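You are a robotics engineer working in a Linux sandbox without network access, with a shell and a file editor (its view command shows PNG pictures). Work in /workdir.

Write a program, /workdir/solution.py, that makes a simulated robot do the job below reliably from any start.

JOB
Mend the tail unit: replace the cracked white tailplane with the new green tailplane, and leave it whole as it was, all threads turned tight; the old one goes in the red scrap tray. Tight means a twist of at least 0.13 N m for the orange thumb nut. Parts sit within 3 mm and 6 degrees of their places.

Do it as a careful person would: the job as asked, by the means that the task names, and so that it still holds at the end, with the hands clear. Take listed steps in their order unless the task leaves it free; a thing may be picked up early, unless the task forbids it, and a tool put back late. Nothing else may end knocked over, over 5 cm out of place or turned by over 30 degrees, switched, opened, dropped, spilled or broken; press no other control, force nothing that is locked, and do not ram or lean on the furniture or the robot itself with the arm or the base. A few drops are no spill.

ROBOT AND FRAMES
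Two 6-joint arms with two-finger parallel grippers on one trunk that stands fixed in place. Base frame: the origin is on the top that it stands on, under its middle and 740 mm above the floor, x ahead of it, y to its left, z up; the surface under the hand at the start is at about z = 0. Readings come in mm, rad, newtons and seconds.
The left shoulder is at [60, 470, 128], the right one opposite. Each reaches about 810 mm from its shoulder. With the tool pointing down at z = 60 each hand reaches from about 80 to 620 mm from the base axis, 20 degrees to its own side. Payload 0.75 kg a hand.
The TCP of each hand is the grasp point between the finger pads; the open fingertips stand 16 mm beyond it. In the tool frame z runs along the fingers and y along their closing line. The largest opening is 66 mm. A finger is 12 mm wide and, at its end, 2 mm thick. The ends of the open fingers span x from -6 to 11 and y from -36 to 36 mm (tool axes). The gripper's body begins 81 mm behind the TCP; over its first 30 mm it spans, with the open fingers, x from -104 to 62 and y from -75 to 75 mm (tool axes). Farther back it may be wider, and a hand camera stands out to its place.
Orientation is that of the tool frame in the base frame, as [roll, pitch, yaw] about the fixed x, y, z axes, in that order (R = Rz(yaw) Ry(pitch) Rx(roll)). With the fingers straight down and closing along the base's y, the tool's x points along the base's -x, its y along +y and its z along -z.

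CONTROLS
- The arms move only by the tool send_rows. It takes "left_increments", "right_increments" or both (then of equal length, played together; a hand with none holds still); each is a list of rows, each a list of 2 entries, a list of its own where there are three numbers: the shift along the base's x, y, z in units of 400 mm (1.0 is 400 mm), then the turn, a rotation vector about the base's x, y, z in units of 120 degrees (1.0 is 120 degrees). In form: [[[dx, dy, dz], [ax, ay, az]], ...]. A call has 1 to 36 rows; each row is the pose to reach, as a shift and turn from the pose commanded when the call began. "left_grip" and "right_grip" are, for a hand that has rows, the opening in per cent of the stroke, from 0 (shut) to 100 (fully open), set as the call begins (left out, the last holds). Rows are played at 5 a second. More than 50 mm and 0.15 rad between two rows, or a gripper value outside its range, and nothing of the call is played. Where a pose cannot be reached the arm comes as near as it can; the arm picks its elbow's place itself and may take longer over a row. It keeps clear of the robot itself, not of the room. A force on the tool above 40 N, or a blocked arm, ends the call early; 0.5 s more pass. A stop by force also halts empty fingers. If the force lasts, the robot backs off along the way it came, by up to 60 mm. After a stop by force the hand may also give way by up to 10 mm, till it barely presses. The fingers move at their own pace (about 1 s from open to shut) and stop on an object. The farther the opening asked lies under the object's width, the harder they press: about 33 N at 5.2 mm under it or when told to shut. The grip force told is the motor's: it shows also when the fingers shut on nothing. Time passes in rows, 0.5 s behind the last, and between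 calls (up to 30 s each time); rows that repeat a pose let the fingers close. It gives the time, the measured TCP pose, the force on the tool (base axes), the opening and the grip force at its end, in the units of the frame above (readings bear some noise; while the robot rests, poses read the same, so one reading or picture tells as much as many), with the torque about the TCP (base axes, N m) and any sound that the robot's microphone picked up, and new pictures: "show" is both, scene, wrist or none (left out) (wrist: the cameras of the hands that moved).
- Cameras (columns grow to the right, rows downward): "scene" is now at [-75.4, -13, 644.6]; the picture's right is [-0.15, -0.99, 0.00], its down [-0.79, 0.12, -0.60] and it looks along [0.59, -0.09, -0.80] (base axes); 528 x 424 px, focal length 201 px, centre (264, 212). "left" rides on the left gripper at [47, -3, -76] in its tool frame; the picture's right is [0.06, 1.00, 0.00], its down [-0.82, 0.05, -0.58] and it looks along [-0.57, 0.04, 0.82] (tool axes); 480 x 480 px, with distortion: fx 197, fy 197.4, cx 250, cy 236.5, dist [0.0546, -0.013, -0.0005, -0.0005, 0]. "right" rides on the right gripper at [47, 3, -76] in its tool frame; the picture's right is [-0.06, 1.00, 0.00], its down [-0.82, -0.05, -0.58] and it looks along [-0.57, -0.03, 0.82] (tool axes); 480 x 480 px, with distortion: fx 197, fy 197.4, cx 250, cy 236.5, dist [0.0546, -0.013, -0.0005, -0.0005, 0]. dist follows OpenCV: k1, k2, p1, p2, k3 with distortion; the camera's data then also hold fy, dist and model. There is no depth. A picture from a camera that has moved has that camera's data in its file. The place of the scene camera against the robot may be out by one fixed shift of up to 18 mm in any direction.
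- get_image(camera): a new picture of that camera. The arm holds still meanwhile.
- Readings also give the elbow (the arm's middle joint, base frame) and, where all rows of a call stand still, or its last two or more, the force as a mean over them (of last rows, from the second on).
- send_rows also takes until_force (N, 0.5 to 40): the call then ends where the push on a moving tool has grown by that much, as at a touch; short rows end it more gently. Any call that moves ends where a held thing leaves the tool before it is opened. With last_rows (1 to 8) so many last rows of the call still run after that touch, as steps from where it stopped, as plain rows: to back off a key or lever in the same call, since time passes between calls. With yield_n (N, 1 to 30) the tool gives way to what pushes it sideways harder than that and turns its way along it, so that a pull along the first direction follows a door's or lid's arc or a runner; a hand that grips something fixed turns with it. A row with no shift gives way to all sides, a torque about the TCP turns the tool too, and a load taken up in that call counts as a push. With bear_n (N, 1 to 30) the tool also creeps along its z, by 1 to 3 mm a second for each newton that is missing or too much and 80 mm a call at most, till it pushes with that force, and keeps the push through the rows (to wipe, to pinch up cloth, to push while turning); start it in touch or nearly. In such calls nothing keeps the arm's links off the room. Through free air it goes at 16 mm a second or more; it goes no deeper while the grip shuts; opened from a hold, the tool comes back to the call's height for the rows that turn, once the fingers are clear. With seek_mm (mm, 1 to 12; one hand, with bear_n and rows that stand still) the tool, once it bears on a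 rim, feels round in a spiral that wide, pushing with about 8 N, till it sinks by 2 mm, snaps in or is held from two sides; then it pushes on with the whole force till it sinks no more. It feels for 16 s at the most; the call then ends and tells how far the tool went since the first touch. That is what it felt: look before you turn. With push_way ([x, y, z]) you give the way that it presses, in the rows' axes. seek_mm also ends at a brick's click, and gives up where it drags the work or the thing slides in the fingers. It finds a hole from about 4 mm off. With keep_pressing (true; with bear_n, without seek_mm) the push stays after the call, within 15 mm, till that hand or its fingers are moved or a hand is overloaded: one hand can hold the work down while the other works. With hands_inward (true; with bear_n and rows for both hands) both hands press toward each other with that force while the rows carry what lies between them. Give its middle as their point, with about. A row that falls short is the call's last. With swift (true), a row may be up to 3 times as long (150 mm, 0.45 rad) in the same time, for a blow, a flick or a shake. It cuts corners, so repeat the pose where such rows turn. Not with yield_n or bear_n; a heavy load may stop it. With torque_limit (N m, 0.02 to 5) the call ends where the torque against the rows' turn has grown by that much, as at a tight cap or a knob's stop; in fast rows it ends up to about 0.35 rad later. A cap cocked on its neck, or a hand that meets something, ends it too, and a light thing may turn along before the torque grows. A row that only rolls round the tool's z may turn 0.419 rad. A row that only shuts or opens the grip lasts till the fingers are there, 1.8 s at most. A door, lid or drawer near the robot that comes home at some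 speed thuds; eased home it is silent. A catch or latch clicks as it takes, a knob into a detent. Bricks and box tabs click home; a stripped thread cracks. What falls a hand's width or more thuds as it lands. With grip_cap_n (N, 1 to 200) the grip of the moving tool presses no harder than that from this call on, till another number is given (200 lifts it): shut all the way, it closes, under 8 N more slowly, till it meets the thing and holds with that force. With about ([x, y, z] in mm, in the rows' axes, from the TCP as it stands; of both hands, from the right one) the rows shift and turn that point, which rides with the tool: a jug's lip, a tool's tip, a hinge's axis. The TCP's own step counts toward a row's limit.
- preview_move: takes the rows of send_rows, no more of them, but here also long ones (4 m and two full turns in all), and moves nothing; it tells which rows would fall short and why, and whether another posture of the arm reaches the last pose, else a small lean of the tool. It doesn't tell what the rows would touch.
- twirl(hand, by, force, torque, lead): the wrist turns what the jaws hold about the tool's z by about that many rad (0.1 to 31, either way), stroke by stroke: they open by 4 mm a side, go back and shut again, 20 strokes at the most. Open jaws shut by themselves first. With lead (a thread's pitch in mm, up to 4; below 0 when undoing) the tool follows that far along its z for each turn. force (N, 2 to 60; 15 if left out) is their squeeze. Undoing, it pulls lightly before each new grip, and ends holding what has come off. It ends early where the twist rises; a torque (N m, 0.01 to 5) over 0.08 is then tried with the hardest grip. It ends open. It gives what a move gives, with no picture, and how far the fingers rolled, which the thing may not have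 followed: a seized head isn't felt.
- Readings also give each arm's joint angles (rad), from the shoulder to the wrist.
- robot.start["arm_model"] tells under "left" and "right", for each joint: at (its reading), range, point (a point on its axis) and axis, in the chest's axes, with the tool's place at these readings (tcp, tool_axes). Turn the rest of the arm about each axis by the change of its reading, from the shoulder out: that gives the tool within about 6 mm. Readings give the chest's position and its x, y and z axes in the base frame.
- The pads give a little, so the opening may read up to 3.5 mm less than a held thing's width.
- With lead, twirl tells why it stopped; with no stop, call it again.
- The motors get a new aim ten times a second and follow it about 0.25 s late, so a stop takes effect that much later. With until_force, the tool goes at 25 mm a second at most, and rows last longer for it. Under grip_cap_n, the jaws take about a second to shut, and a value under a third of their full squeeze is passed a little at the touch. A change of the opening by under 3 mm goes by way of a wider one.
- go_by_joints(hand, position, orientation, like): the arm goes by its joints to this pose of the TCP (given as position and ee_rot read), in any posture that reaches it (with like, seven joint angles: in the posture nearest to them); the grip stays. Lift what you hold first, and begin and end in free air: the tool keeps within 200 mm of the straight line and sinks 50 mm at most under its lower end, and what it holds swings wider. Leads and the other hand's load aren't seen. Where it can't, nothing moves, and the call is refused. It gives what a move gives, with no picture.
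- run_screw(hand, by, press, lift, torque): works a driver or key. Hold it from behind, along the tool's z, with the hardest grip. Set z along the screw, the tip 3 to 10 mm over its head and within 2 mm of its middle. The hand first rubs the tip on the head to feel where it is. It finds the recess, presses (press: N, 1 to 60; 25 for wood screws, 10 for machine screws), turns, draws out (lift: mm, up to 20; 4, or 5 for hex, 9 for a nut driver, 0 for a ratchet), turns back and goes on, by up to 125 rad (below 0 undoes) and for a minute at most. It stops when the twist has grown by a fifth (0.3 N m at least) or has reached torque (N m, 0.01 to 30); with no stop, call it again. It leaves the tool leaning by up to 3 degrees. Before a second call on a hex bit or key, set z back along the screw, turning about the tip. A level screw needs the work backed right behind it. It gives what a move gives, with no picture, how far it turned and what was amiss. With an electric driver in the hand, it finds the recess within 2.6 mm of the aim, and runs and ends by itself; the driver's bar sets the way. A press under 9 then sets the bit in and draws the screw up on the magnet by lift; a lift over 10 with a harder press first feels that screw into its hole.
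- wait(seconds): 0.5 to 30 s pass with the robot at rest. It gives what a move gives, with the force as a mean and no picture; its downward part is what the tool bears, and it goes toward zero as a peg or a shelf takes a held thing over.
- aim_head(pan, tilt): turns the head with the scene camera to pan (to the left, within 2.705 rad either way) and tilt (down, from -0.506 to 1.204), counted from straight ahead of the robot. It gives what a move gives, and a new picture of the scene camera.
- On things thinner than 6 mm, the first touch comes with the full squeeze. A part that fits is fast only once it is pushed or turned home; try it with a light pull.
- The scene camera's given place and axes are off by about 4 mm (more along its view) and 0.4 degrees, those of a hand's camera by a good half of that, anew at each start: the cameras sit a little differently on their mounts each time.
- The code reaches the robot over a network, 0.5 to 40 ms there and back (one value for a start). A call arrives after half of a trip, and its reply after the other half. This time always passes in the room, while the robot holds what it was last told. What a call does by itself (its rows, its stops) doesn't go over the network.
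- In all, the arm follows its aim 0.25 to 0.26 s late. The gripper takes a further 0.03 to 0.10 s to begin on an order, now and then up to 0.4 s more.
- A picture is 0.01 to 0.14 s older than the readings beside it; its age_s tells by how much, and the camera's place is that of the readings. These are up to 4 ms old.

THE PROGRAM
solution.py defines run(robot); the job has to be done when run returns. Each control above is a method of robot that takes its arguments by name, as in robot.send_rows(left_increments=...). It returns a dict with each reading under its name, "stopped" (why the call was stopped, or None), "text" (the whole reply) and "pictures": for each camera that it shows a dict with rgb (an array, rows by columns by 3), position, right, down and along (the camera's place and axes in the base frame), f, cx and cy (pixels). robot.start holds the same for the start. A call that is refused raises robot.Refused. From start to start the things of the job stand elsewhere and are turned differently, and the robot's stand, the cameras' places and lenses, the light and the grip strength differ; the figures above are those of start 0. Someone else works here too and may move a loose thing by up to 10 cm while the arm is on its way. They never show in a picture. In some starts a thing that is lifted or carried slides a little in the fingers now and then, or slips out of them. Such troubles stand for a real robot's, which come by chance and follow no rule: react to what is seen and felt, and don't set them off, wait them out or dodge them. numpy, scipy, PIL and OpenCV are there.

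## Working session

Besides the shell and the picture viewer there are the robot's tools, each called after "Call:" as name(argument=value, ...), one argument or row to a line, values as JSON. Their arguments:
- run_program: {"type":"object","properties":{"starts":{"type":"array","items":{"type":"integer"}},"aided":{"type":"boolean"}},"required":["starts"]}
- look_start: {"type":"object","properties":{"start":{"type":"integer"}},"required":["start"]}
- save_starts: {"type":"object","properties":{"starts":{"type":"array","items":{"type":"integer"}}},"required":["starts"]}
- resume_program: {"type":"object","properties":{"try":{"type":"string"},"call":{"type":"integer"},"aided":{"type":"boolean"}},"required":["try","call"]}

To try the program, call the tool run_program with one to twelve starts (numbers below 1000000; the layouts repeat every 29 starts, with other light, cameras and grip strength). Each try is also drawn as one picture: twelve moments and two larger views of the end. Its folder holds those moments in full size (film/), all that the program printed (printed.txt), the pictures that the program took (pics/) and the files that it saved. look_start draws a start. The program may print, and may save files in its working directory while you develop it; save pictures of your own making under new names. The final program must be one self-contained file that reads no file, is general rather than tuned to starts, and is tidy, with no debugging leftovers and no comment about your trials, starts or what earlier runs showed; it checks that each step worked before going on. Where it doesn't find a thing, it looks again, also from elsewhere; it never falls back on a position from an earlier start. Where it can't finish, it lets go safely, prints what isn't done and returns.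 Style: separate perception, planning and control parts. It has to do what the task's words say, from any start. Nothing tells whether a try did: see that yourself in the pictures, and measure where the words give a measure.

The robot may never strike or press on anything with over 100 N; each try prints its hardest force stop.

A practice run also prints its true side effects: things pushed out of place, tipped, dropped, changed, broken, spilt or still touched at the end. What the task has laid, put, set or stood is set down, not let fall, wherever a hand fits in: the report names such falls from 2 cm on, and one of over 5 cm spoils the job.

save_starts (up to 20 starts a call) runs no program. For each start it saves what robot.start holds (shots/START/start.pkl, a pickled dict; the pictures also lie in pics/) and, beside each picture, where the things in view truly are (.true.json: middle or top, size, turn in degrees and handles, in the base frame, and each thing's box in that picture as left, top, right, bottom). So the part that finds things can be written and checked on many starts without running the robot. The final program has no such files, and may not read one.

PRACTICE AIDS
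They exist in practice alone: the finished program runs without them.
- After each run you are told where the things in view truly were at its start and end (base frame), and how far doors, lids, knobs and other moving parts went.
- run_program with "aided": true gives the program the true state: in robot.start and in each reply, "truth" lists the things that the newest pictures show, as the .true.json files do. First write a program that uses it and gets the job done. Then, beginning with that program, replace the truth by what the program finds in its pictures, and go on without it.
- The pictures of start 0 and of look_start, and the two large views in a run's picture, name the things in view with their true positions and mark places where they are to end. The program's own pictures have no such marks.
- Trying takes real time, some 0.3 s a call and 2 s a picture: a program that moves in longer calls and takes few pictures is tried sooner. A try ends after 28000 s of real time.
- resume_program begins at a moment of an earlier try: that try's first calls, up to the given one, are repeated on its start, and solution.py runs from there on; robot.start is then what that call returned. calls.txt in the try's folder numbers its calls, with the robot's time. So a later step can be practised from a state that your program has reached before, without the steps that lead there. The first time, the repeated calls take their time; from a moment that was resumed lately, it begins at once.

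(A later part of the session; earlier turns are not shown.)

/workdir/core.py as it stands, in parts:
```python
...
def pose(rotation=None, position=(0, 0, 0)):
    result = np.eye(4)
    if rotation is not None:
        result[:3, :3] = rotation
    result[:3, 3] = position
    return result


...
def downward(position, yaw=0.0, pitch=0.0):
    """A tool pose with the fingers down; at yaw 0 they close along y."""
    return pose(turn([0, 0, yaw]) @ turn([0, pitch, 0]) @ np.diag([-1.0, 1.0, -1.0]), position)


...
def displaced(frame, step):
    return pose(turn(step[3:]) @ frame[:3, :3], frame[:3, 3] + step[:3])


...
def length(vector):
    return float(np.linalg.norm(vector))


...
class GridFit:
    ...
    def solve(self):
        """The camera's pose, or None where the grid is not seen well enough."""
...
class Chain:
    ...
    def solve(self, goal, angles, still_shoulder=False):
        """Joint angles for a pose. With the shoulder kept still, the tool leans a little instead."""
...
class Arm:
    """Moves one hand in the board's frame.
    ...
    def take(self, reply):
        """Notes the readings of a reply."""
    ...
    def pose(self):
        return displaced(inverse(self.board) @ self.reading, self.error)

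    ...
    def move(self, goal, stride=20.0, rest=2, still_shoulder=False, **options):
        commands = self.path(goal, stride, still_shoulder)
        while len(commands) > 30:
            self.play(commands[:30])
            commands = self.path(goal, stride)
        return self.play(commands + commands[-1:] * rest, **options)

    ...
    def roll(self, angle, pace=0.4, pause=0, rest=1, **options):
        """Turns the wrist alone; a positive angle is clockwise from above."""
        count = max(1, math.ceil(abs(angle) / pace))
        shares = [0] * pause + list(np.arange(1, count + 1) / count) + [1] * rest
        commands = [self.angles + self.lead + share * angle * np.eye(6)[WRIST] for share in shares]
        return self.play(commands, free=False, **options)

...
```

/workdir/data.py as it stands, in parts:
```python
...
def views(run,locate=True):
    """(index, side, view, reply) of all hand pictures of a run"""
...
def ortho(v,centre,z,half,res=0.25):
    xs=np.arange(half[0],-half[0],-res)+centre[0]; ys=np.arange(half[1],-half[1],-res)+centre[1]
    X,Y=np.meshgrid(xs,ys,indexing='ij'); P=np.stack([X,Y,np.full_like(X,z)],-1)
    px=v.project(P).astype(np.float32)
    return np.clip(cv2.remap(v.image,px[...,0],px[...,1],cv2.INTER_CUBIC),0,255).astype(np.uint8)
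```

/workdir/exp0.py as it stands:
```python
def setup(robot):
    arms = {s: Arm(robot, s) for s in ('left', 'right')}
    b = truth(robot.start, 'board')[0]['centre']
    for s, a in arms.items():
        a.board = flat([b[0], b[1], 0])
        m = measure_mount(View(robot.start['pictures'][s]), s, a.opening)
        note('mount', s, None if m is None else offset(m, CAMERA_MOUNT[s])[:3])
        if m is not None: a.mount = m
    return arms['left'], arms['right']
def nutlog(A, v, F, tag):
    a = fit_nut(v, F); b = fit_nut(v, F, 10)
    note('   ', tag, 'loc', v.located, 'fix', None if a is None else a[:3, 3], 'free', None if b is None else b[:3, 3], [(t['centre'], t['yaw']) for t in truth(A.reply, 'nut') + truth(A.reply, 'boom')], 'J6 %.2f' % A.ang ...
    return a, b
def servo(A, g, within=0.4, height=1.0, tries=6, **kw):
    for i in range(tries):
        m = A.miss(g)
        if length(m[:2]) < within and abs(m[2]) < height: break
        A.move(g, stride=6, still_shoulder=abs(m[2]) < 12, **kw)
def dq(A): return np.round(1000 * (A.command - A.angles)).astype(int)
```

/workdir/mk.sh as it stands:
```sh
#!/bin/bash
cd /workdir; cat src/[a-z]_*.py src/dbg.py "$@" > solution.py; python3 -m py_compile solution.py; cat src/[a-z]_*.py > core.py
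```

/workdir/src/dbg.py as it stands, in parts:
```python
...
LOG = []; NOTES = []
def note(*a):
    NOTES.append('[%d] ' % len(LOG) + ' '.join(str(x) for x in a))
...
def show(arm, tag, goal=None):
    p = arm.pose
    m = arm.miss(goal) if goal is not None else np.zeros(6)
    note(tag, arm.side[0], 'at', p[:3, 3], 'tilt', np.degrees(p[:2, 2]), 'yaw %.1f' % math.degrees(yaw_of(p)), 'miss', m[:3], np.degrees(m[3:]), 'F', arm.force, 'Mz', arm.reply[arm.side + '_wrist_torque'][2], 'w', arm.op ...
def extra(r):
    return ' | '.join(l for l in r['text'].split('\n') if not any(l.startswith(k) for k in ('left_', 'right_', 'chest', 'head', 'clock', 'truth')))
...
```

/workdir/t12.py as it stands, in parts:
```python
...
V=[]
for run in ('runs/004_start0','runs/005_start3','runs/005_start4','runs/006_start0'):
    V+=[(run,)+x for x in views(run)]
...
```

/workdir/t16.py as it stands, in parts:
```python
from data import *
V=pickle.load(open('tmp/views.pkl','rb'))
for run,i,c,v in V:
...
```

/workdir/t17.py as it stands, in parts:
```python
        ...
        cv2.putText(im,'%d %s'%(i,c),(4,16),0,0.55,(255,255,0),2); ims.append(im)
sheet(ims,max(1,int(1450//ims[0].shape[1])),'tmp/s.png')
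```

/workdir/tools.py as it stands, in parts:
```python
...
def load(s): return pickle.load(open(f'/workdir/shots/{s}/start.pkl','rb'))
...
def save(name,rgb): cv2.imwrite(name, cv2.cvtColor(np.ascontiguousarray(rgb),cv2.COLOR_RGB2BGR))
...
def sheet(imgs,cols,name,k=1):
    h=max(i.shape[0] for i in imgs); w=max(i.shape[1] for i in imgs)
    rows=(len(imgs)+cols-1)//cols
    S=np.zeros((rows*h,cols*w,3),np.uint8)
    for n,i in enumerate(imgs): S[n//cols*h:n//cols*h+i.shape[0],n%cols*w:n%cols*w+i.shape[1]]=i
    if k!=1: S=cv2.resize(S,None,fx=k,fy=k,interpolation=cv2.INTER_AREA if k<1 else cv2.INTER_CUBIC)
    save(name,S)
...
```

```bash
cd /workdir && cat > t20.py <<'E'
from data import *
V=pickle.load(open('tmp/views.pkl','rb'))
def grid(im,centre,half,res,step=10):
    for x in range(-300,301,step):
        r=int((centre[0]+half[0]-x)/res)
        if 0<=r<im.shape[0]: cv2.line(im,(0,r),(8,r),(255,0,255),1); cv2.putText(im,str(x),(10,r+4),0,0.35,(255,0,255))
    for y in range(-450,451,step):
        c=int((centre[1]+half[1]-y)/res)
        if 0<=c<im.shape[1]: cv2.line(im,(c,0),(c,8),(255,0,255),1); (y%20==0) and cv2.putText(im,str(y),(c-10,20),0,0.35,(255,0,255))
    return im
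g=lambda i:[v for r,j,c,v in V if r=='runs/004_start0' and j==i][0]
ims=[grid(ortho(g(32),(55,250),36,(36,140),0.2),(55,250),(36,140),0.2),grid(ortho(g(4),(-20,0),86,(36,140),0.2),(-20,0),(36,140),0.2),grid(ortho(g(13),(-80,0),17,(70,140),0.2),(-80,0),(70,140),0.2)]
im=np.vstack(ims); save('tmp/s.png',im)
E
python3 t20.py
```

```text
(no output)
```

View /workdir/tmp/s.png

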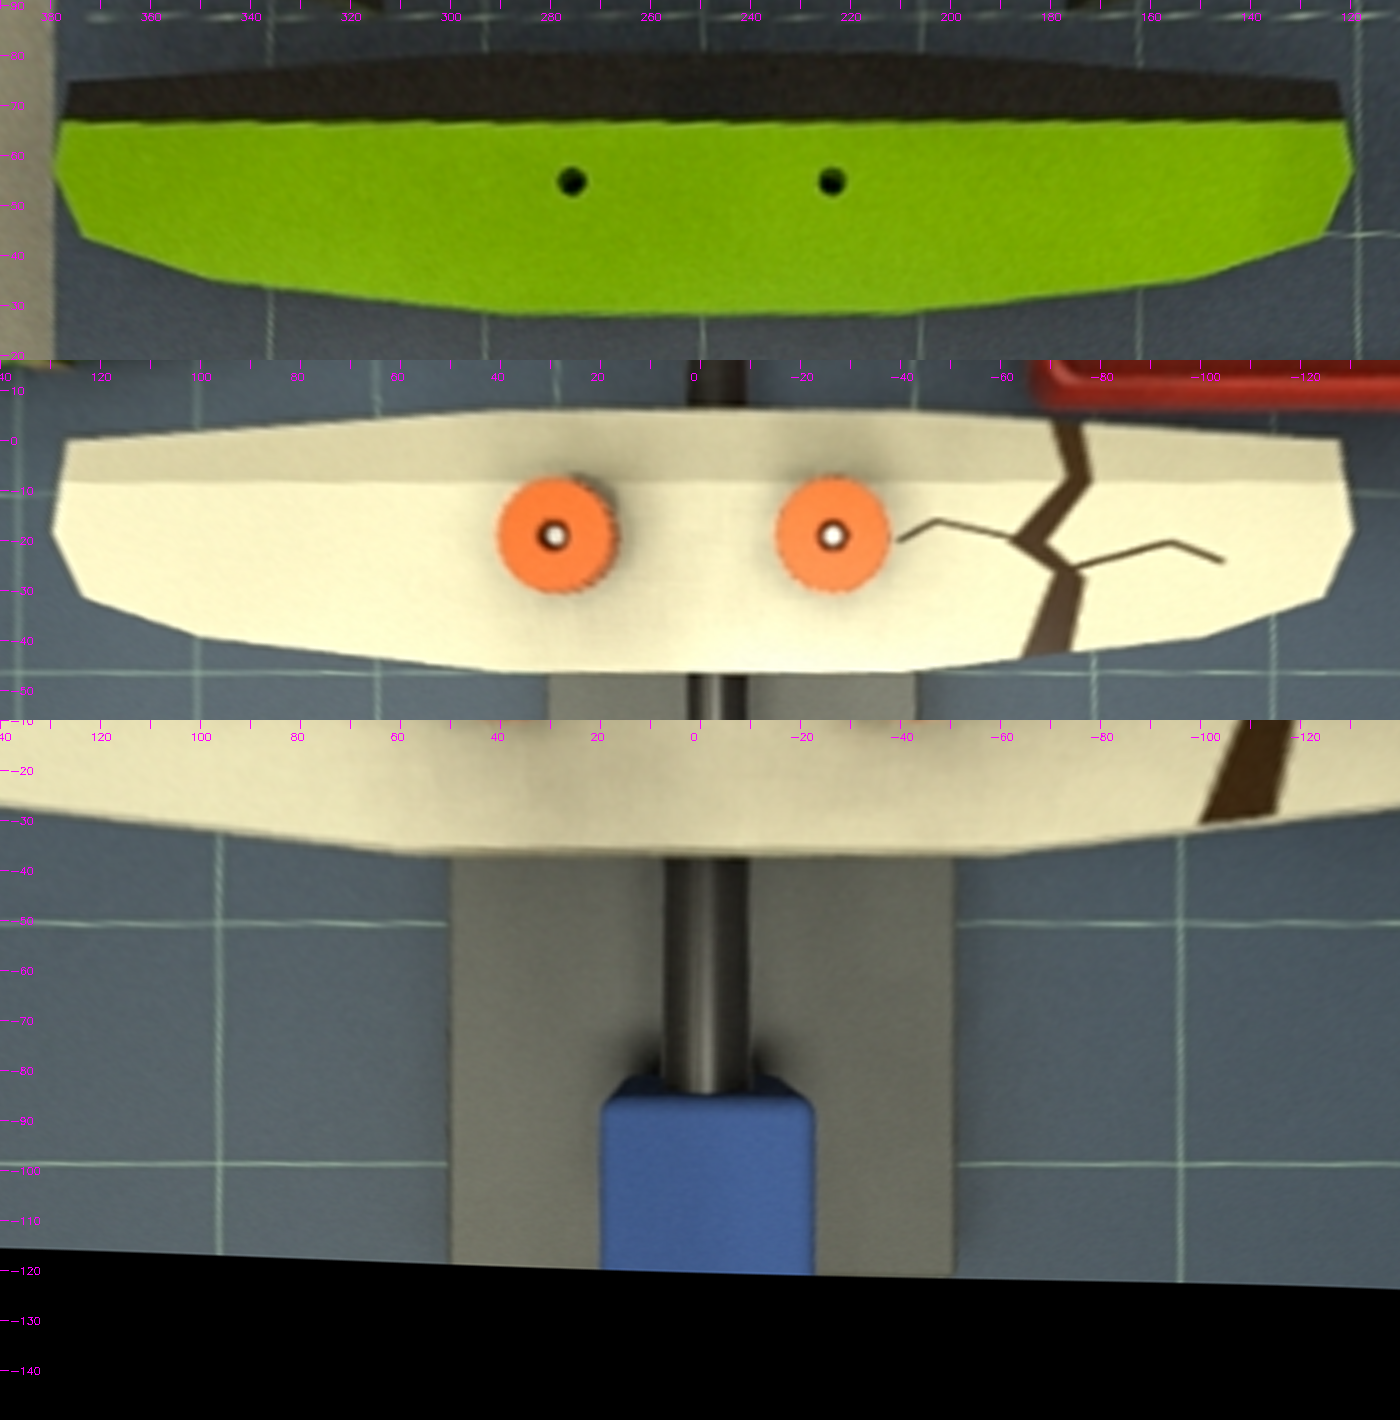

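```bash
cd /workdir && cat > exp5.py <<'E'
def experiment(robot):
    L, R = setup(robot)
    L.move(downward([0, 290, 230])); R.take(L.reply)
    rng = np.random.default_rng(3)
    for A, s in ((R, -1), (L, 1)):
        A.take(LOG[-1][2])
        p = robot.preview_move(**{A.side + '_increments': [[[0, 0, 0], [0, 0, 0]], [[1.5, 0, 0], [0, 0, 0]]]}); note(p['text'], {k: v for k, v in p.items() if k != 'text'})
        goal = downward([270, s * 60, 180])
        r = robot.go_by_joints(hand=A.side, position=goal[:3, 3].tolist(), orientation=Rotation.from_matrix(goal[:3, :3]).as_euler('xyz').tolist(), like=list(A.reply[A.side + '_joint angles']))
        A.take(r); note(extra(r)); A.command = A.chain.solve(goal, A.angles); A.lead = np.zeros(6); show(A, 'gbj %s' % dq(A))
        A.roll(2.9 - A.angles[5])
        for d in (-1, 1):
            for i in range(8):
                A.roll(d * 0.72); show(A, 'air %s' % dq(A))
        A.roll(-A.angles[5] + 0.9)
        for y in (60, 110, 160, 250):
            c = np.array([-20 if y < 200 else -60, s * y, 175])
            for i in range(14):
                A.move(downward(c + rng.uniform(-1, 1, 3) * [18, 18, 12]), stride=10)
        A.move(downward([0, s * 290, 230]))
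E
./mk.sh exp0.py exp5.py
```

```text
(no output)
```

Call:
run_program(
  starts=[0,3],
  aided=true,
)

```text
start 0: the program ran to its end; ended at 222 s after 155 calls; force stops 0; side effects: none; picture: runs/011_start0/film.png
truly, at the start (base frame, mm): new green tailplane middle [345.0, 250.0, 33.0], turned -90.0 degrees; orange thumb nut middle [270.0, 26.0, 93.0], turned -90.0 degrees; orange thumb nut middle [270.0, -26.0, 93.0], turned -90.0 degrees; cracked white tailplane middle [270.0, 0.0, 82.0], turned -90.0 degrees; tail scrap top [365.0, -235.0, 13.0], turned -90.0 degrees; red scrap tray middle [365.0, -235.0, 24.0], turned -90.0 degrees; tail boom middle [276.0, 0.0, 78.0], turned -90.0 degrees; tail repair board middle [290.0, 0.0, 15.0], turned -90.0 degrees; tail leaflet middle [551.0, -12.0, 133.0], turned -88.0 degrees
truly, at the end (base frame, mm): new green tailplane middle [345.0, 250.0, 33.0], turned -90.0 degrees; orange thumb nut middle [270.0, 26.0, 93.0], turned -90.0 degrees; orange thumb nut middle [270.0, -26.0, 93.0], turned -90.0 degrees; cracked white tailplane middle [270.0, 0.0, 82.0], turned -90.0 degrees; tail scrap top [365.0, -235.0, 13.0], turned -90.0 degrees; red scrap tray middle [365.0, -235.0, 24.0], turned -90.0 degrees; tail boom middle [276.0, 0.0, 78.0], turned -90.0 degrees; tail repair board middle [290.0, 0.0, 15.0], turned -90.0 degrees; tail leaflet middle [551.0, -12.0, 133.0], turned -88.0 degrees

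start 3: the program ran to its end; ended at 221 s after 155 calls; force stops 0; side effects: none; picture: runs/011_start3/film.png
truly, at the start (base frame, mm): new green tailplane middle [395.0, 200.0, 33.0], turned -90.0 degrees; orange thumb nut middle [320.0, -24.0, 93.0], turned -90.0 degrees; orange thumb nut middle [320.0, -76.0, 93.0], turned -90.0 degrees; cracked white tailplane middle [320.0, -50.0, 82.0], turned -90.0 degrees; tail scrap top [415.0, -285.0, 13.0], turned -90.0 degrees; tail boom middle [326.0, -50.0, 78.0], turned -90.0 degrees; tail repair board middle [340.0, -50.0, 15.0], turned -90.0 degrees; tail leaflet middle [598.0, -34.0, 133.0], turned -92.0 degrees; red scrap tray middle [415.0, -285.0, 24.0], turned -90.0 degrees
truly, at the end (base frame, mm): new green tailplane middle [395.0, 200.0, 33.0], turned -90.0 degrees; orange thumb nut middle [320.0, -24.0, 93.0], turned -90.0 degrees; orange thumb nut middle [320.0, -76.0, 93.0], turned -90.0 degrees; cracked white tailplane middle [320.0, -50.0, 82.0], turned -90.0 degrees; tail scrap top [415.0, -285.0, 13.0], turned -90.0 degrees; red scrap tray middle [415.0, -285.0, 24.0], turned -90.0 degrees; tail boom middle [326.0, -50.0, 78.0], turned -90.0 degrees; tail repair board middle [340.0, -50.0, 15.0], turned -90.0 degrees; tail leaflet middle [598.0, -34.0, 133.0], turned -92.0 degrees
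```

```bash
cd /workdir; for d in $(ls -d runs/*/ | tail -2); do ls -la --time-style=full-iso $d | egrep 'solution|notes'; done; cat $(ls -d runs/*/ | tail -2 | head -1)notes.txt | sed 's/miss.*F \[/F [/' | cut -c1-600
```

```text
-rw-r--r--  1 agent agent    8723 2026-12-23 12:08:36.286875245 +0000 notes.txt
-rw-r--r--  1 agent agent   28541 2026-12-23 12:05:09.968928105 +0000 solution.py
-rw-r--r--  1 agent agent    8716 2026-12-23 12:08:36.704889954 +0000 notes.txt
-rw-r--r--  1 agent agent   28541 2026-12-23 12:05:10.120537203 +0000 solution.py
[1] mount left [0.73 0.17 0.45]
[1] mount right [ 0.52  2.77 -1.54]
[2] right hand would fall short: row 2 (row 2: the arm is stretched; short by 478.0 mm and 0.0 rad; no clear posture reaches the last pose from here) {'stopped': None, 'right hand would fall short': 'row 2 (row 2: the arm is stretched; short by 478.0 mm and 0.0 rad; no clear posture reaches the last pose from here)', 'truth': [{'name': 'new green tailplane', 'centre': [345.0, 250.0, 33.0], 'size': [260.0, 52.0, 7.0], 'yaw': -90.0, 'tilt': 0, 'foot_top_z': [29.0, 36.0]}, {'name': 'orange thumb nut', 'centre': [270.0, 26.0, 93.0], 'size': [21.0, 21.0, 14.0], 'yaw': -90.0, 'tilt': 0, 'foot_top_z'
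[3] 
[3] gbj [ 3 -3  2  4 -6  7] r at [-18.3 -61.7 179.1] tilt [ 0.   -0.49] yaw 0.2 F [0.2 0.7 1.7] Mz -0.01 w 66.1 None t 4.3
[5] air [ 1 -8 -1  1 -5 -2] r at [-19.8 -60.9 176.3] tilt [-0.3  -0.74] yaw -62.6 F [-2.3 -1.2 -1. ] Mz 0.0 w 66.1 None t 7.2
[6] air [ 1 -9 -1 -1 -1 -4] r at [-19.6 -60.1 175.7] tilt [-0.33 -0.52] yaw -21.5 F [-0.7 -0.2 -0.4] Mz -0.05 w 66.1 None t 8.3
[7] air [  1 -10   0  -1  -4  -5] r at [-19.8 -60.5 175.4] tilt [-0.43 -0.68] yaw 19.7 F [-2.6 -4.5 -1.4] Mz -0.02 w 66.1 None t 9.5
[8] air [  1 -10  -2   0   0  -6] r at [-19.5 -60.2 174.7] tilt [-0.36 -0.58] yaw 60.9 F [1.4 1.6 3.3] Mz -0.01 w 66.1 None t 10.6
[9] air [  1 -10  -4   2  -1  -3] r at [-19.7 -60.7 174.4] tilt [-0.35 -0.72] yaw 102.3 F [-1.4 -0.1  0.6] Mz -0.01 w 66.1 None t 11.7
[10] air [  1 -10  -3  -1  -2  -6] r at [-19.9 -60.6 174.3] tilt [-0.53 -0.72] yaw 143.4 F [ 0.2 -0.9  0.6] Mz -0.03 w 66.1 None t 12.9
[11] air [  1 -11  -3  -1  -2  -4] r at [-19.9 -60.6 174.2] tilt [-0.57 -0.77] yaw -175.3 F [-2.  -2.5 -1.5] Mz -0.02 w 66.1 None t 14.0
[12] air [ 0 -9 -5  0  0 -9] r at [-20.1 -60.6 174.1] tilt [-0.45 -0.76] yaw -134.2 F [-0.7 -0.3  0.4] Mz 0.0 w 66.1 None t 15.2
[13] air [  1 -11  -4   1   0   6] r at [-19.6 -60.6 173.9] tilt [-0.45 -0.77] yaw -174.7 F [-0.3  0.1 -1. ] Mz 0.02 w 66.1 None t 16.3
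[14] air [  0 -11  -4   2   0   2] r at [-19.8 -60.5 173.6] tilt [-0.39 -0.82] yaw 143.9 F [-0.7 -2.2 -1. ] Mz 0.01 w 66.1 None t 17.4
[15] air [  0 -11  -5   1  -2   2] r at [-20.2 -61.  173.4] tilt [-0.47 -0.93] yaw 102.6 F [ 0.1 -0.6  0.7] Mz -0.01 w 66.1 None t 18.6
[16] air [  0 -12  -5   2  -1   4] r at [-20.  -60.7 173.2] tilt [-0.38 -0.9 ] yaw 61.5 F [1.3 2.5 1.4] Mz 0.02 w 66.1 None t 19.7
[17] air [  0 -11  -6   1   1   3] r at [-19.9 -60.6 173. ] tilt [-0.36 -0.84] yaw 20.2 F [-0.8  0.7  1.2] Mz -0.01 w 66.1 None t 20.8
[18] air [  0 -12  -5   2   0   3] r at [-20.  -60.6 172.9] tilt [-0.36 -0.94] yaw -21.1 F [ 0.4 -0.3  0.4] Mz 0.01 w 66.1 None t 22.0
[19] air [  0 -13  -5   1  -1   2] r at [-20.  -60.6 172.8] tilt [-0.42 -1.  ] yaw -62.4 F [ 0.2 -0.1  0.8] Mz 0.03 w 66.1 None t 23.1
[20] air [  0 -13  -5   2   0   4] r at [-20.1 -60.6 172.6] tilt [-0.45 -1.01] yaw -103.5 F [ 0.9 -0.1  0.9] Mz -0.01 w 66.1 None t 24.2
[78] left hand would fall short: row 2 (row 2: the arm is stretched; short by 330.0 mm and 0.0 rad; no clear posture reaches the last pose from here) {'stopped': None, 'left hand would fall short': 'row 2 (row 2: the arm is stretched; short by 330.0 mm and 0.0 rad; no clear posture reaches the last pose from here)', 'truth': [{'name': 'new green tailplane', 'centre': [345.0, 250.0, 33.0], 'size': [260.0, 52.0, 7.0], 'yaw': -90.0, 'tilt': 0, 'foot_top_z': [29.0, 36.0]}, {'name': 'orange thumb nut', 'centre': [270.0, 26.0, 93.0], 'size': [21.0, 21.0, 14.0], 'yaw': -90.0, 'tilt': 0, 'foot_top_z':
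[79] 
[79] gbj [  4   2 -22  -3   1   6] l at [-21.   64.7 174.3] tilt [-0.69  0.89] yaw -0.1 F [-2.9  5.4 -1.6] Mz 0.01 w 66.1 None t 112.4
[81] air [ 0 -8 -9  0  1 -2] l at [-20.4  61.3 173.5] tilt [-0.43  0.87] yaw 62.6 F [0.2 2.2 0.7] Mz -0.02 w 66.1 None t 115.3
[82] air [  0  -8 -10   0   2  -7] l at [-20.4  61.2 173.6] tilt [-0.38  0.81] yaw 21.6 F [-1.7  1.5 -0.1] Mz -0.04 w 66.1 None t 116.4
[83] air [-1 -9 -8  3  5 -8] l at [-20.1  60.3 173.4] tilt [-0.17  0.71] yaw -19.7 F [-1.1  2.2  0.1] Mz 0.04 w 66.1 None t 117.6
[84] air [  0 -11  -6   0   0  -5] l at [-20.2  60.7 173.3] tilt [-0.46  0.79] yaw -61.0 F [-1.8  2.  -0.7] Mz 0.01 w 66.1 None t 118.7
[85] air [  0 -11  -6   2   3  -2] l at [-20.   60.3 173.2] tilt [-0.34  0.72] yaw -102.5 F [-0.6  1.3  0. ] Mz 0.04 w 66.1 None t 119.8
[86] air [  0 -10  -7  -1   4  -5] l at [-20.2  60.1 173.1] tilt [-0.46  0.63] yaw -143.5 F [ 1.  -2.5  1.6] Mz -0.01 w 66.1 None t 121.0
[87] air [  0 -11  -7  -1   2  -4] l at [-20.4  60.4 173. ] tilt [-0.51  0.77] yaw 175.2 F [-0.8  2.2 -0.8] Mz 0.02 w 66.1 None t 122.1
[88] air [ -1 -10  -8   4   6  -9] l at [-20.   60.1 172.9] tilt [-0.21  0.76] yaw 134.1 F [-1.2  2.2 -1. ] Mz 0.02 w 66.1 None t 123.3
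[89] air [ -2 -10  -8   2   1   4] l at [-20.8  60.8 173. ] tilt [-0.43  0.94] yaw 174.6 F [ 0.1 -0.5  0.9] Mz 0.02 w 66.1 None t 124.4
[90] air [ -1 -10  -7   0  -3   5] l at [-21.3  61.1 173. ] tilt [-0.6   1.02] yaw -144.2 F [-1.5  2.3 -1.3] Mz -0.02 w 66.1 None t 125.5
[91] air [ -1 -10  -9   0   2   3] l at [-21.1  60.6 172.9] tilt [-0.5   0.82] yaw -102.8 F [ 0.3 -1.3  1. ] Mz -0.02 w 66.1 None t 126.7
[92] air [ -1 -10  -8  -1   1   5] l at [-21.2  60.6 172.9] tilt [-0.54  0.81] yaw -61.6 F [-0.4  0.4  0.5] Mz 0.01 w 66.1 None t 127.8
[93] air [ -1 -11  -7  -2   0   6] l at [-21.1  60.6 172.8] tilt [-0.59  0.87] yaw -20.4 F [-0.7  0.8  1.1] Mz 0.01 w 66.1 None t 128.9
[94] air [  1 -11  -7  -3  -2   7] l at [-20.6  61.2 172.9] tilt [-0.67  0.95] yaw 20.9 F [-1.3  1.7 -0.6] Mz 0.0 w 66.1 None t 130.1
[95] air [  2 -12  -5   1  -2   2] l at [-19.5  61.1 172.9] tilt [-0.47  1.02] yaw 62.4 F [-1.5  2.   0.1] Mz -0.01 w 66.1 None t 131.2
[96] air [  0 -12  -6   0  -2   2] l at [-20.5  61.  172.8] tilt [-0.58  1.04] yaw 103.6 F [-0.5  1.8  0.9] Mz 0.01 w 66.1 None t 132.4
```

```bash
cd /workdir && cat > t21.py <<'E'
from data import *
rows=[]
for run in ('runs/011_start0','runs/011_start3'):
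    L=pickle.load(open(run+'/log.pkl','rb')); st=L[0][2]
    class Fake: start=st
    for side in ('right','left'):
        a=Arm(Fake,side); C=None
        for i,(n,k,r) in enumerate(L[1:],2):
            if n=='go_by_joints' and k['hand']==side:
                C=pose(Rotation.from_euler('xyz',k['orientation']).as_matrix(),k['position']); a.take(r); continue
            if C is not None and side+'_increments' in k:
                row=k[side+'_increments'][-1]; C=displaced(C,np.r_[np.array(row[0])*400,np.array(row[1])*math.radians(120)])
                q0=a.angles; a.take(r); qc=a.chain.solve(C,a.angles)
                p=a.reading[:3,3]; rad=math.hypot(p[0]-60,abs(p[1])-470)
                if length(row[0])>1e-3: rows.append(np.r_[a.angles,1000*(qc-a.angles),1000*(a.angles-q0),rad,len(k[side+'_increments']),(run[-1]=='3')*2+(side=='left')])
R=np.array(rows); print(len(R))
for j in range(6):
    q,lag,mv=R[:,j],R[:,6+j],R[:,12+j]; ok=np.abs(mv)>6; s=np.sign(mv); r=(R[:,18]-400)/100
    for name,X in (('const',[1+0*s,s]),('rad',[1+0*s,s,r,r*s]),('rad+speed',[1+0*s,s,r,r*s,s*np.minimum(np.abs(mv),100)/100])):
        X=np.column_stack(X); c=np.linalg.lstsq(X[ok],lag[ok],rcond=None)[0]; e=lag-X@c
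        print(j,name,c,'rms %.1f'%e[ok].std(),ok.sum(),[round(e[ok&(R[:,20]==g)].mean(),1) for g in range(4)],[round((e*s)[ok&(R[:,20]==g)].mean(),1) for g in range(4)])
ims=[]
for j in (1,2,4):
    im=np.full((460,700,3),255,np.uint8); cv2.line(im,(350,0),(350,460),(0,0,0)); cv2.line(im,(0,230),(700,230),(0,0,0))
    for r in R: cv2.circle(im,(int(350+np.clip(r[12+j],-115,115)*3),int(230-r[6+j]*5)),3,[(255,0,0),(0,160,0),(0,0,255)][int(np.clip((r[18]-330)//70,0,2))],-1)
    ims.append(im)
sheet(ims,2,'tmp/s.png')
E
python3 t21.py
```

```text
228
0 const [-0.24  2.15] rms 2.0 194 [np.float64(0.2), np.float64(0.4), np.float64(-0.4), np.float64(-0.1)] [np.float64(0.6), np.float64(-0.7), np.float64(0.2), np.float64(-0.2)]
0 rad [-0.23  2.14  0.16 -0.18] rms 2.0 194 [np.float64(0.2), np.float64(0.4), np.float64(-0.4), np.float64(-0.2)] [np.float64(0.6), np.float64(-0.7), np.float64(0.2), np.float64(-0.1)]
0 rad+speed [-0.21  1.95  0.14 -0.12  0.51] rms 2.0 194 [np.float64(0.2), np.float64(0.4), np.float64(-0.4), np.float64(-0.2)] [np.float64(0.6), np.float64(-0.6), np.float64(0.2), np.float64(-0.1)]
1 const [-18.43  16.24] rms 6.6 197 [np.float64(0.9), np.float64(0.9), np.float64(1.2), np.float64(-2.8)] [np.float64(-1.1), np.float64(-1.4), np.float64(-0.3), np.float64(2.7)]
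1 rad [-18.98  16.87  -5.41   4.08] rms 4.1 197 [np.float64(0.0), np.float64(-0.1), np.float64(-0.3), np.float64(0.4)] [np.float64(-0.5), np.float64(-0.5), np.float64(0.8), np.float64(0.3)]
1 rad+speed [-18.94  16.05  -5.44   4.03   1.74] rms 4.0 197 [np.float64(0.0), np.float64(-0.2), np.float64(-0.3), np.float64(0.4)] [np.float64(-0.4), np.float64(-0.6), np.float64(0.8), np.float64(0.1)]
2 const [-6.88  8.04] rms 4.6 211 [np.float64(0.6), np.float64(0.3), np.float64(-0.0), np.float64(-0.8)] [np.float64(-1.0), np.float64(0.9), np.float64(0.6), np.float64(-0.4)]
2 rad [-6.93  7.95 -1.35 -0.04] rms 4.5 211 [np.float64(0.5), np.float64(-0.0), np.float64(-0.4), np.float64(-0.1)] [np.float64(-1.0), np.float64(0.9), np.float64(0.6), np.float64(-0.5)]
2 rad+speed [-6.97  7.31 -1.32 -0.15  1.17] rms 4.5 211 [np.float64(0.5), np.float64(-0.0), np.float64(-0.4), np.float64(-0.0)] [np.float64(-0.8), np.float64(0.8), np.float64(0.7), np.float64(-0.6)]
3 const [-0.44 -0.39] rms 1.9 22 [np.float64(-0.1), np.float64(-0.3), np.float64(1.8), np.float64(-0.3)] [np.float64(0.1), np.float64(0.4), np.float64(-1.8), np.float64(0.2)]
3 rad [ 0.15  0.04 -0.96 -0.39] rms 1.9 22 [np.float64(-0.0), np.float64(-0.5), np.float64(1.7), np.float64(-0.0)] [np.float64(0.0), np.float64(0.4), np.float64(-1.7), np.float64(0.2)]
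3 rad+speed [ 0.11 -0.24 -0.93 -0.38  3.45] rms 1.9 22 [np.float64(-0.1), np.float64(-0.5), np.float64(1.6), np.float64(-0.0)] [np.float64(0.1), np.float64(0.3), np.float64(-1.6), np.float64(0.2)]
4 const [0.37 3.92] rms 3.6 200 [np.float64(-0.2), np.float64(-0.5), np.float64(-0.4), np.float64(1.0)] [np.float64(0.2), np.float64(-0.4), np.float64(-0.4), np.float64(0.6)]
4 rad [0.37 3.87 1.13 0.3 ] rms 3.5 200 [np.float64(-0.0), np.float64(-0.2), np.float64(-0.0), np.float64(0.3)] [np.float64(0.2), np.float64(-0.3), np.float64(-0.3), np.float64(0.4)]
4 rad+speed [0.37 3.5  1.14 0.31 1.02] rms 3.5 200 [np.float64(-0.0), np.float64(-0.2), np.float64(-0.1), np.float64(0.3)] [np.float64(0.3), np.float64(-0.3), np.float64(-0.3), np.float64(0.3)]
5 const [-0.93  2.51] rms 3.3 195 [np.float64(0.3), np.float64(0.9), np.float64(-1.0), np.float64(-0.1)] [np.float64(1.0), np.float64(-1.0), np.float64(0.2), np.float64(-0.2)]
5 rad [-0.92  2.5   0.33 -0.19] rms 3.3 195 [np.float64(0.4), np.float64(0.9), np.float64(-0.9), np.float64(-0.3)] [np.float64(1.0), np.float64(-1.0), np.float64(0.1), np.float64(-0.1)]
5 rad+speed [-0.94  2.69  0.35 -0.23 -0.52] rms 3.3 195 [np.float64(0.4), np.float64(0.9), np.float64(-0.9), np.float64(-0.3)] [np.float64(1.0), np.float64(-1.1), np.float64(0.1), np.float64(-0.1)]
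```

View /workdir/tmp/s.png

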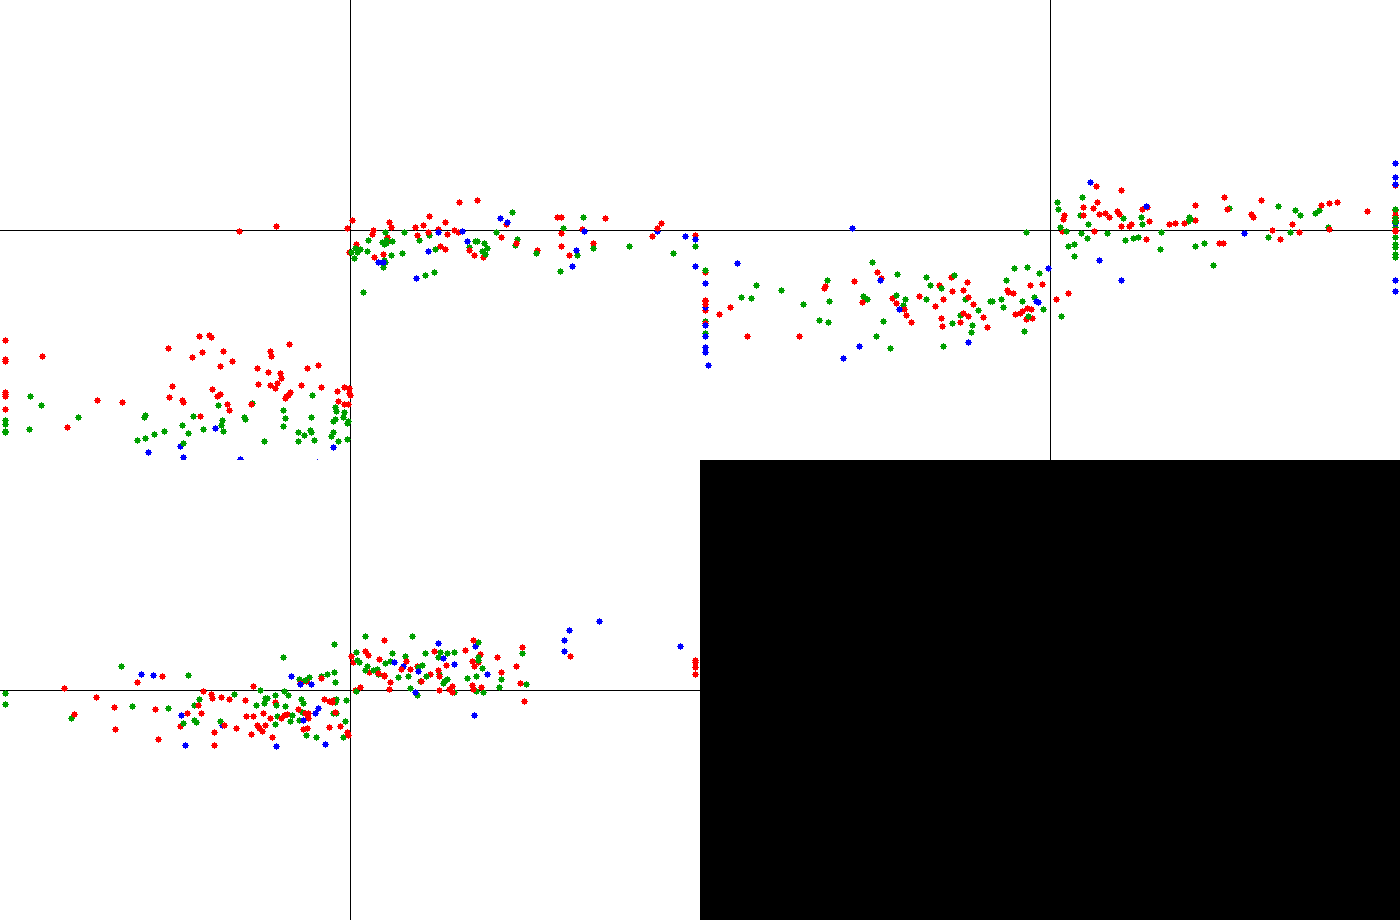

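```bash
cd /workdir && cat >> t21.py <<'E'
E_=[];OK=[]
for j in range(6):
    q,lag,mv=R[:,j],R[:,6+j],R[:,12+j]; ok=np.abs(mv)>6; s=np.sign(mv); r=(R[:,18]-400)/100
    X=np.column_stack([1+0*s,s,r,r*s]); c=np.linalg.lstsq(X[ok],lag[ok],rcond=None)[0]; e=lag-X@c; E_.append(e); OK.append(ok)
    both=ok[1:]&ok[:-1]; same=both&(s[1:]==s[:-1]); opp=both&(s[1:]!=s[:-1])
    if same.sum()>5: print('J',j,'auto same %.2f opp %.2f'%(np.corrcoef(e[1:][same],e[:-1][same])[0,1],np.corrcoef(e[1:][opp],e[:-1][opp])[0,1]),'rms+ %.1f rms- %.1f'%(e[ok&(s>0)].std(),e[ok&(s<0)].std()))
    best=[]
    for g in range(4):
        m=ok&(R[:,20]==g)
        if m.sum()<20: continue
        ws=np.arange(5,700,0.5); qq=(q+lag/1000)[m]
        p=[1-np.linalg.lstsq(np.column_stack([np.sin(w*qq),np.cos(w*qq)]),e[m],rcond=None)[1][0]/(e[m]**2).sum() for w in ws]
        best.append((ws[np.argmax(p)],round(max(p),2)))
    print('  periodic',best)
E_=np.array(E_).T; ok=OK[0]&OK[1]&OK[2]&OK[4]; print(np.corrcoef(E_[ok].T))
E
python3 t21.py | tail -19
```

```text
5 rad [-0.92  2.5   0.33 -0.19] rms 3.3 195 [np.float64(0.4), np.float64(0.9), np.float64(-0.9), np.float64(-0.3)] [np.float64(1.0), np.float64(-1.0), np.float64(0.1), np.float64(-0.1)]
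5 rad+speed [-0.94  2.69  0.35 -0.23 -0.52] rms 3.3 195 [np.float64(0.4), np.float64(0.9), np.float64(-0.9), np.float64(-0.3)] [np.float64(1.0), np.float64(-1.1), np.float64(0.1), np.float64(-0.1)]
J 0 auto same 0.24 opp 0.28 rms+ 2.2 rms- 1.8
  periodic [(np.float64(341.0), np.float64(0.13)), (np.float64(120.5), np.float64(0.23)), (np.float64(571.0), np.float64(0.24)), (np.float64(482.5), np.float64(0.17))]
J 1 auto same 0.23 opp 0.04 rms+ 2.9 rms- 4.9
  periodic [(np.float64(506.5), np.float64(0.25)), (np.float64(496.0), np.float64(0.15)), (np.float64(180.0), np.float64(0.26)), (np.float64(9.0), np.float64(0.15))]
J 2 auto same 0.19 opp -0.02 rms+ 4.3 rms- 4.7
  periodic [(np.float64(8.5), np.float64(0.21)), (np.float64(567.5), np.float64(0.26)), (np.float64(429.5), np.float64(0.22)), (np.float64(7.0), np.float64(0.22))]
  periodic []
J 4 auto same 0.07 opp 0.00 rms+ 3.1 rms- 3.8
  periodic [(np.float64(374.5), np.float64(0.22)), (np.float64(413.0), np.float64(0.15)), (np.float64(191.5), np.float64(0.12)), (np.float64(580.0), np.float64(0.17))]
J 5 auto same 0.28 opp 0.16 rms+ 3.6 rms- 3.0
  periodic [(np.float64(359.0), np.float64(0.19)), (np.float64(500.0), np.float64(0.21)), (np.float64(330.5), np.float64(0.16)), (np.float64(16.5), np.float64(0.21))]
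[[ 1.   -0.01  0.04 -0.58 -0.08  0.66]
 [-0.01  1.   -0.47 -0.12  0.41  0.  ]
 [ 0.04 -0.47  1.    0.   -0.71  0.08]
 [-0.58 -0.12  0.    1.    0.12 -0.4 ]
 [-0.08  0.41 -0.71  0.12  1.   -0.17]
 [ 0.66  0.    0.08 -0.4  -0.17  1.  ]]
```

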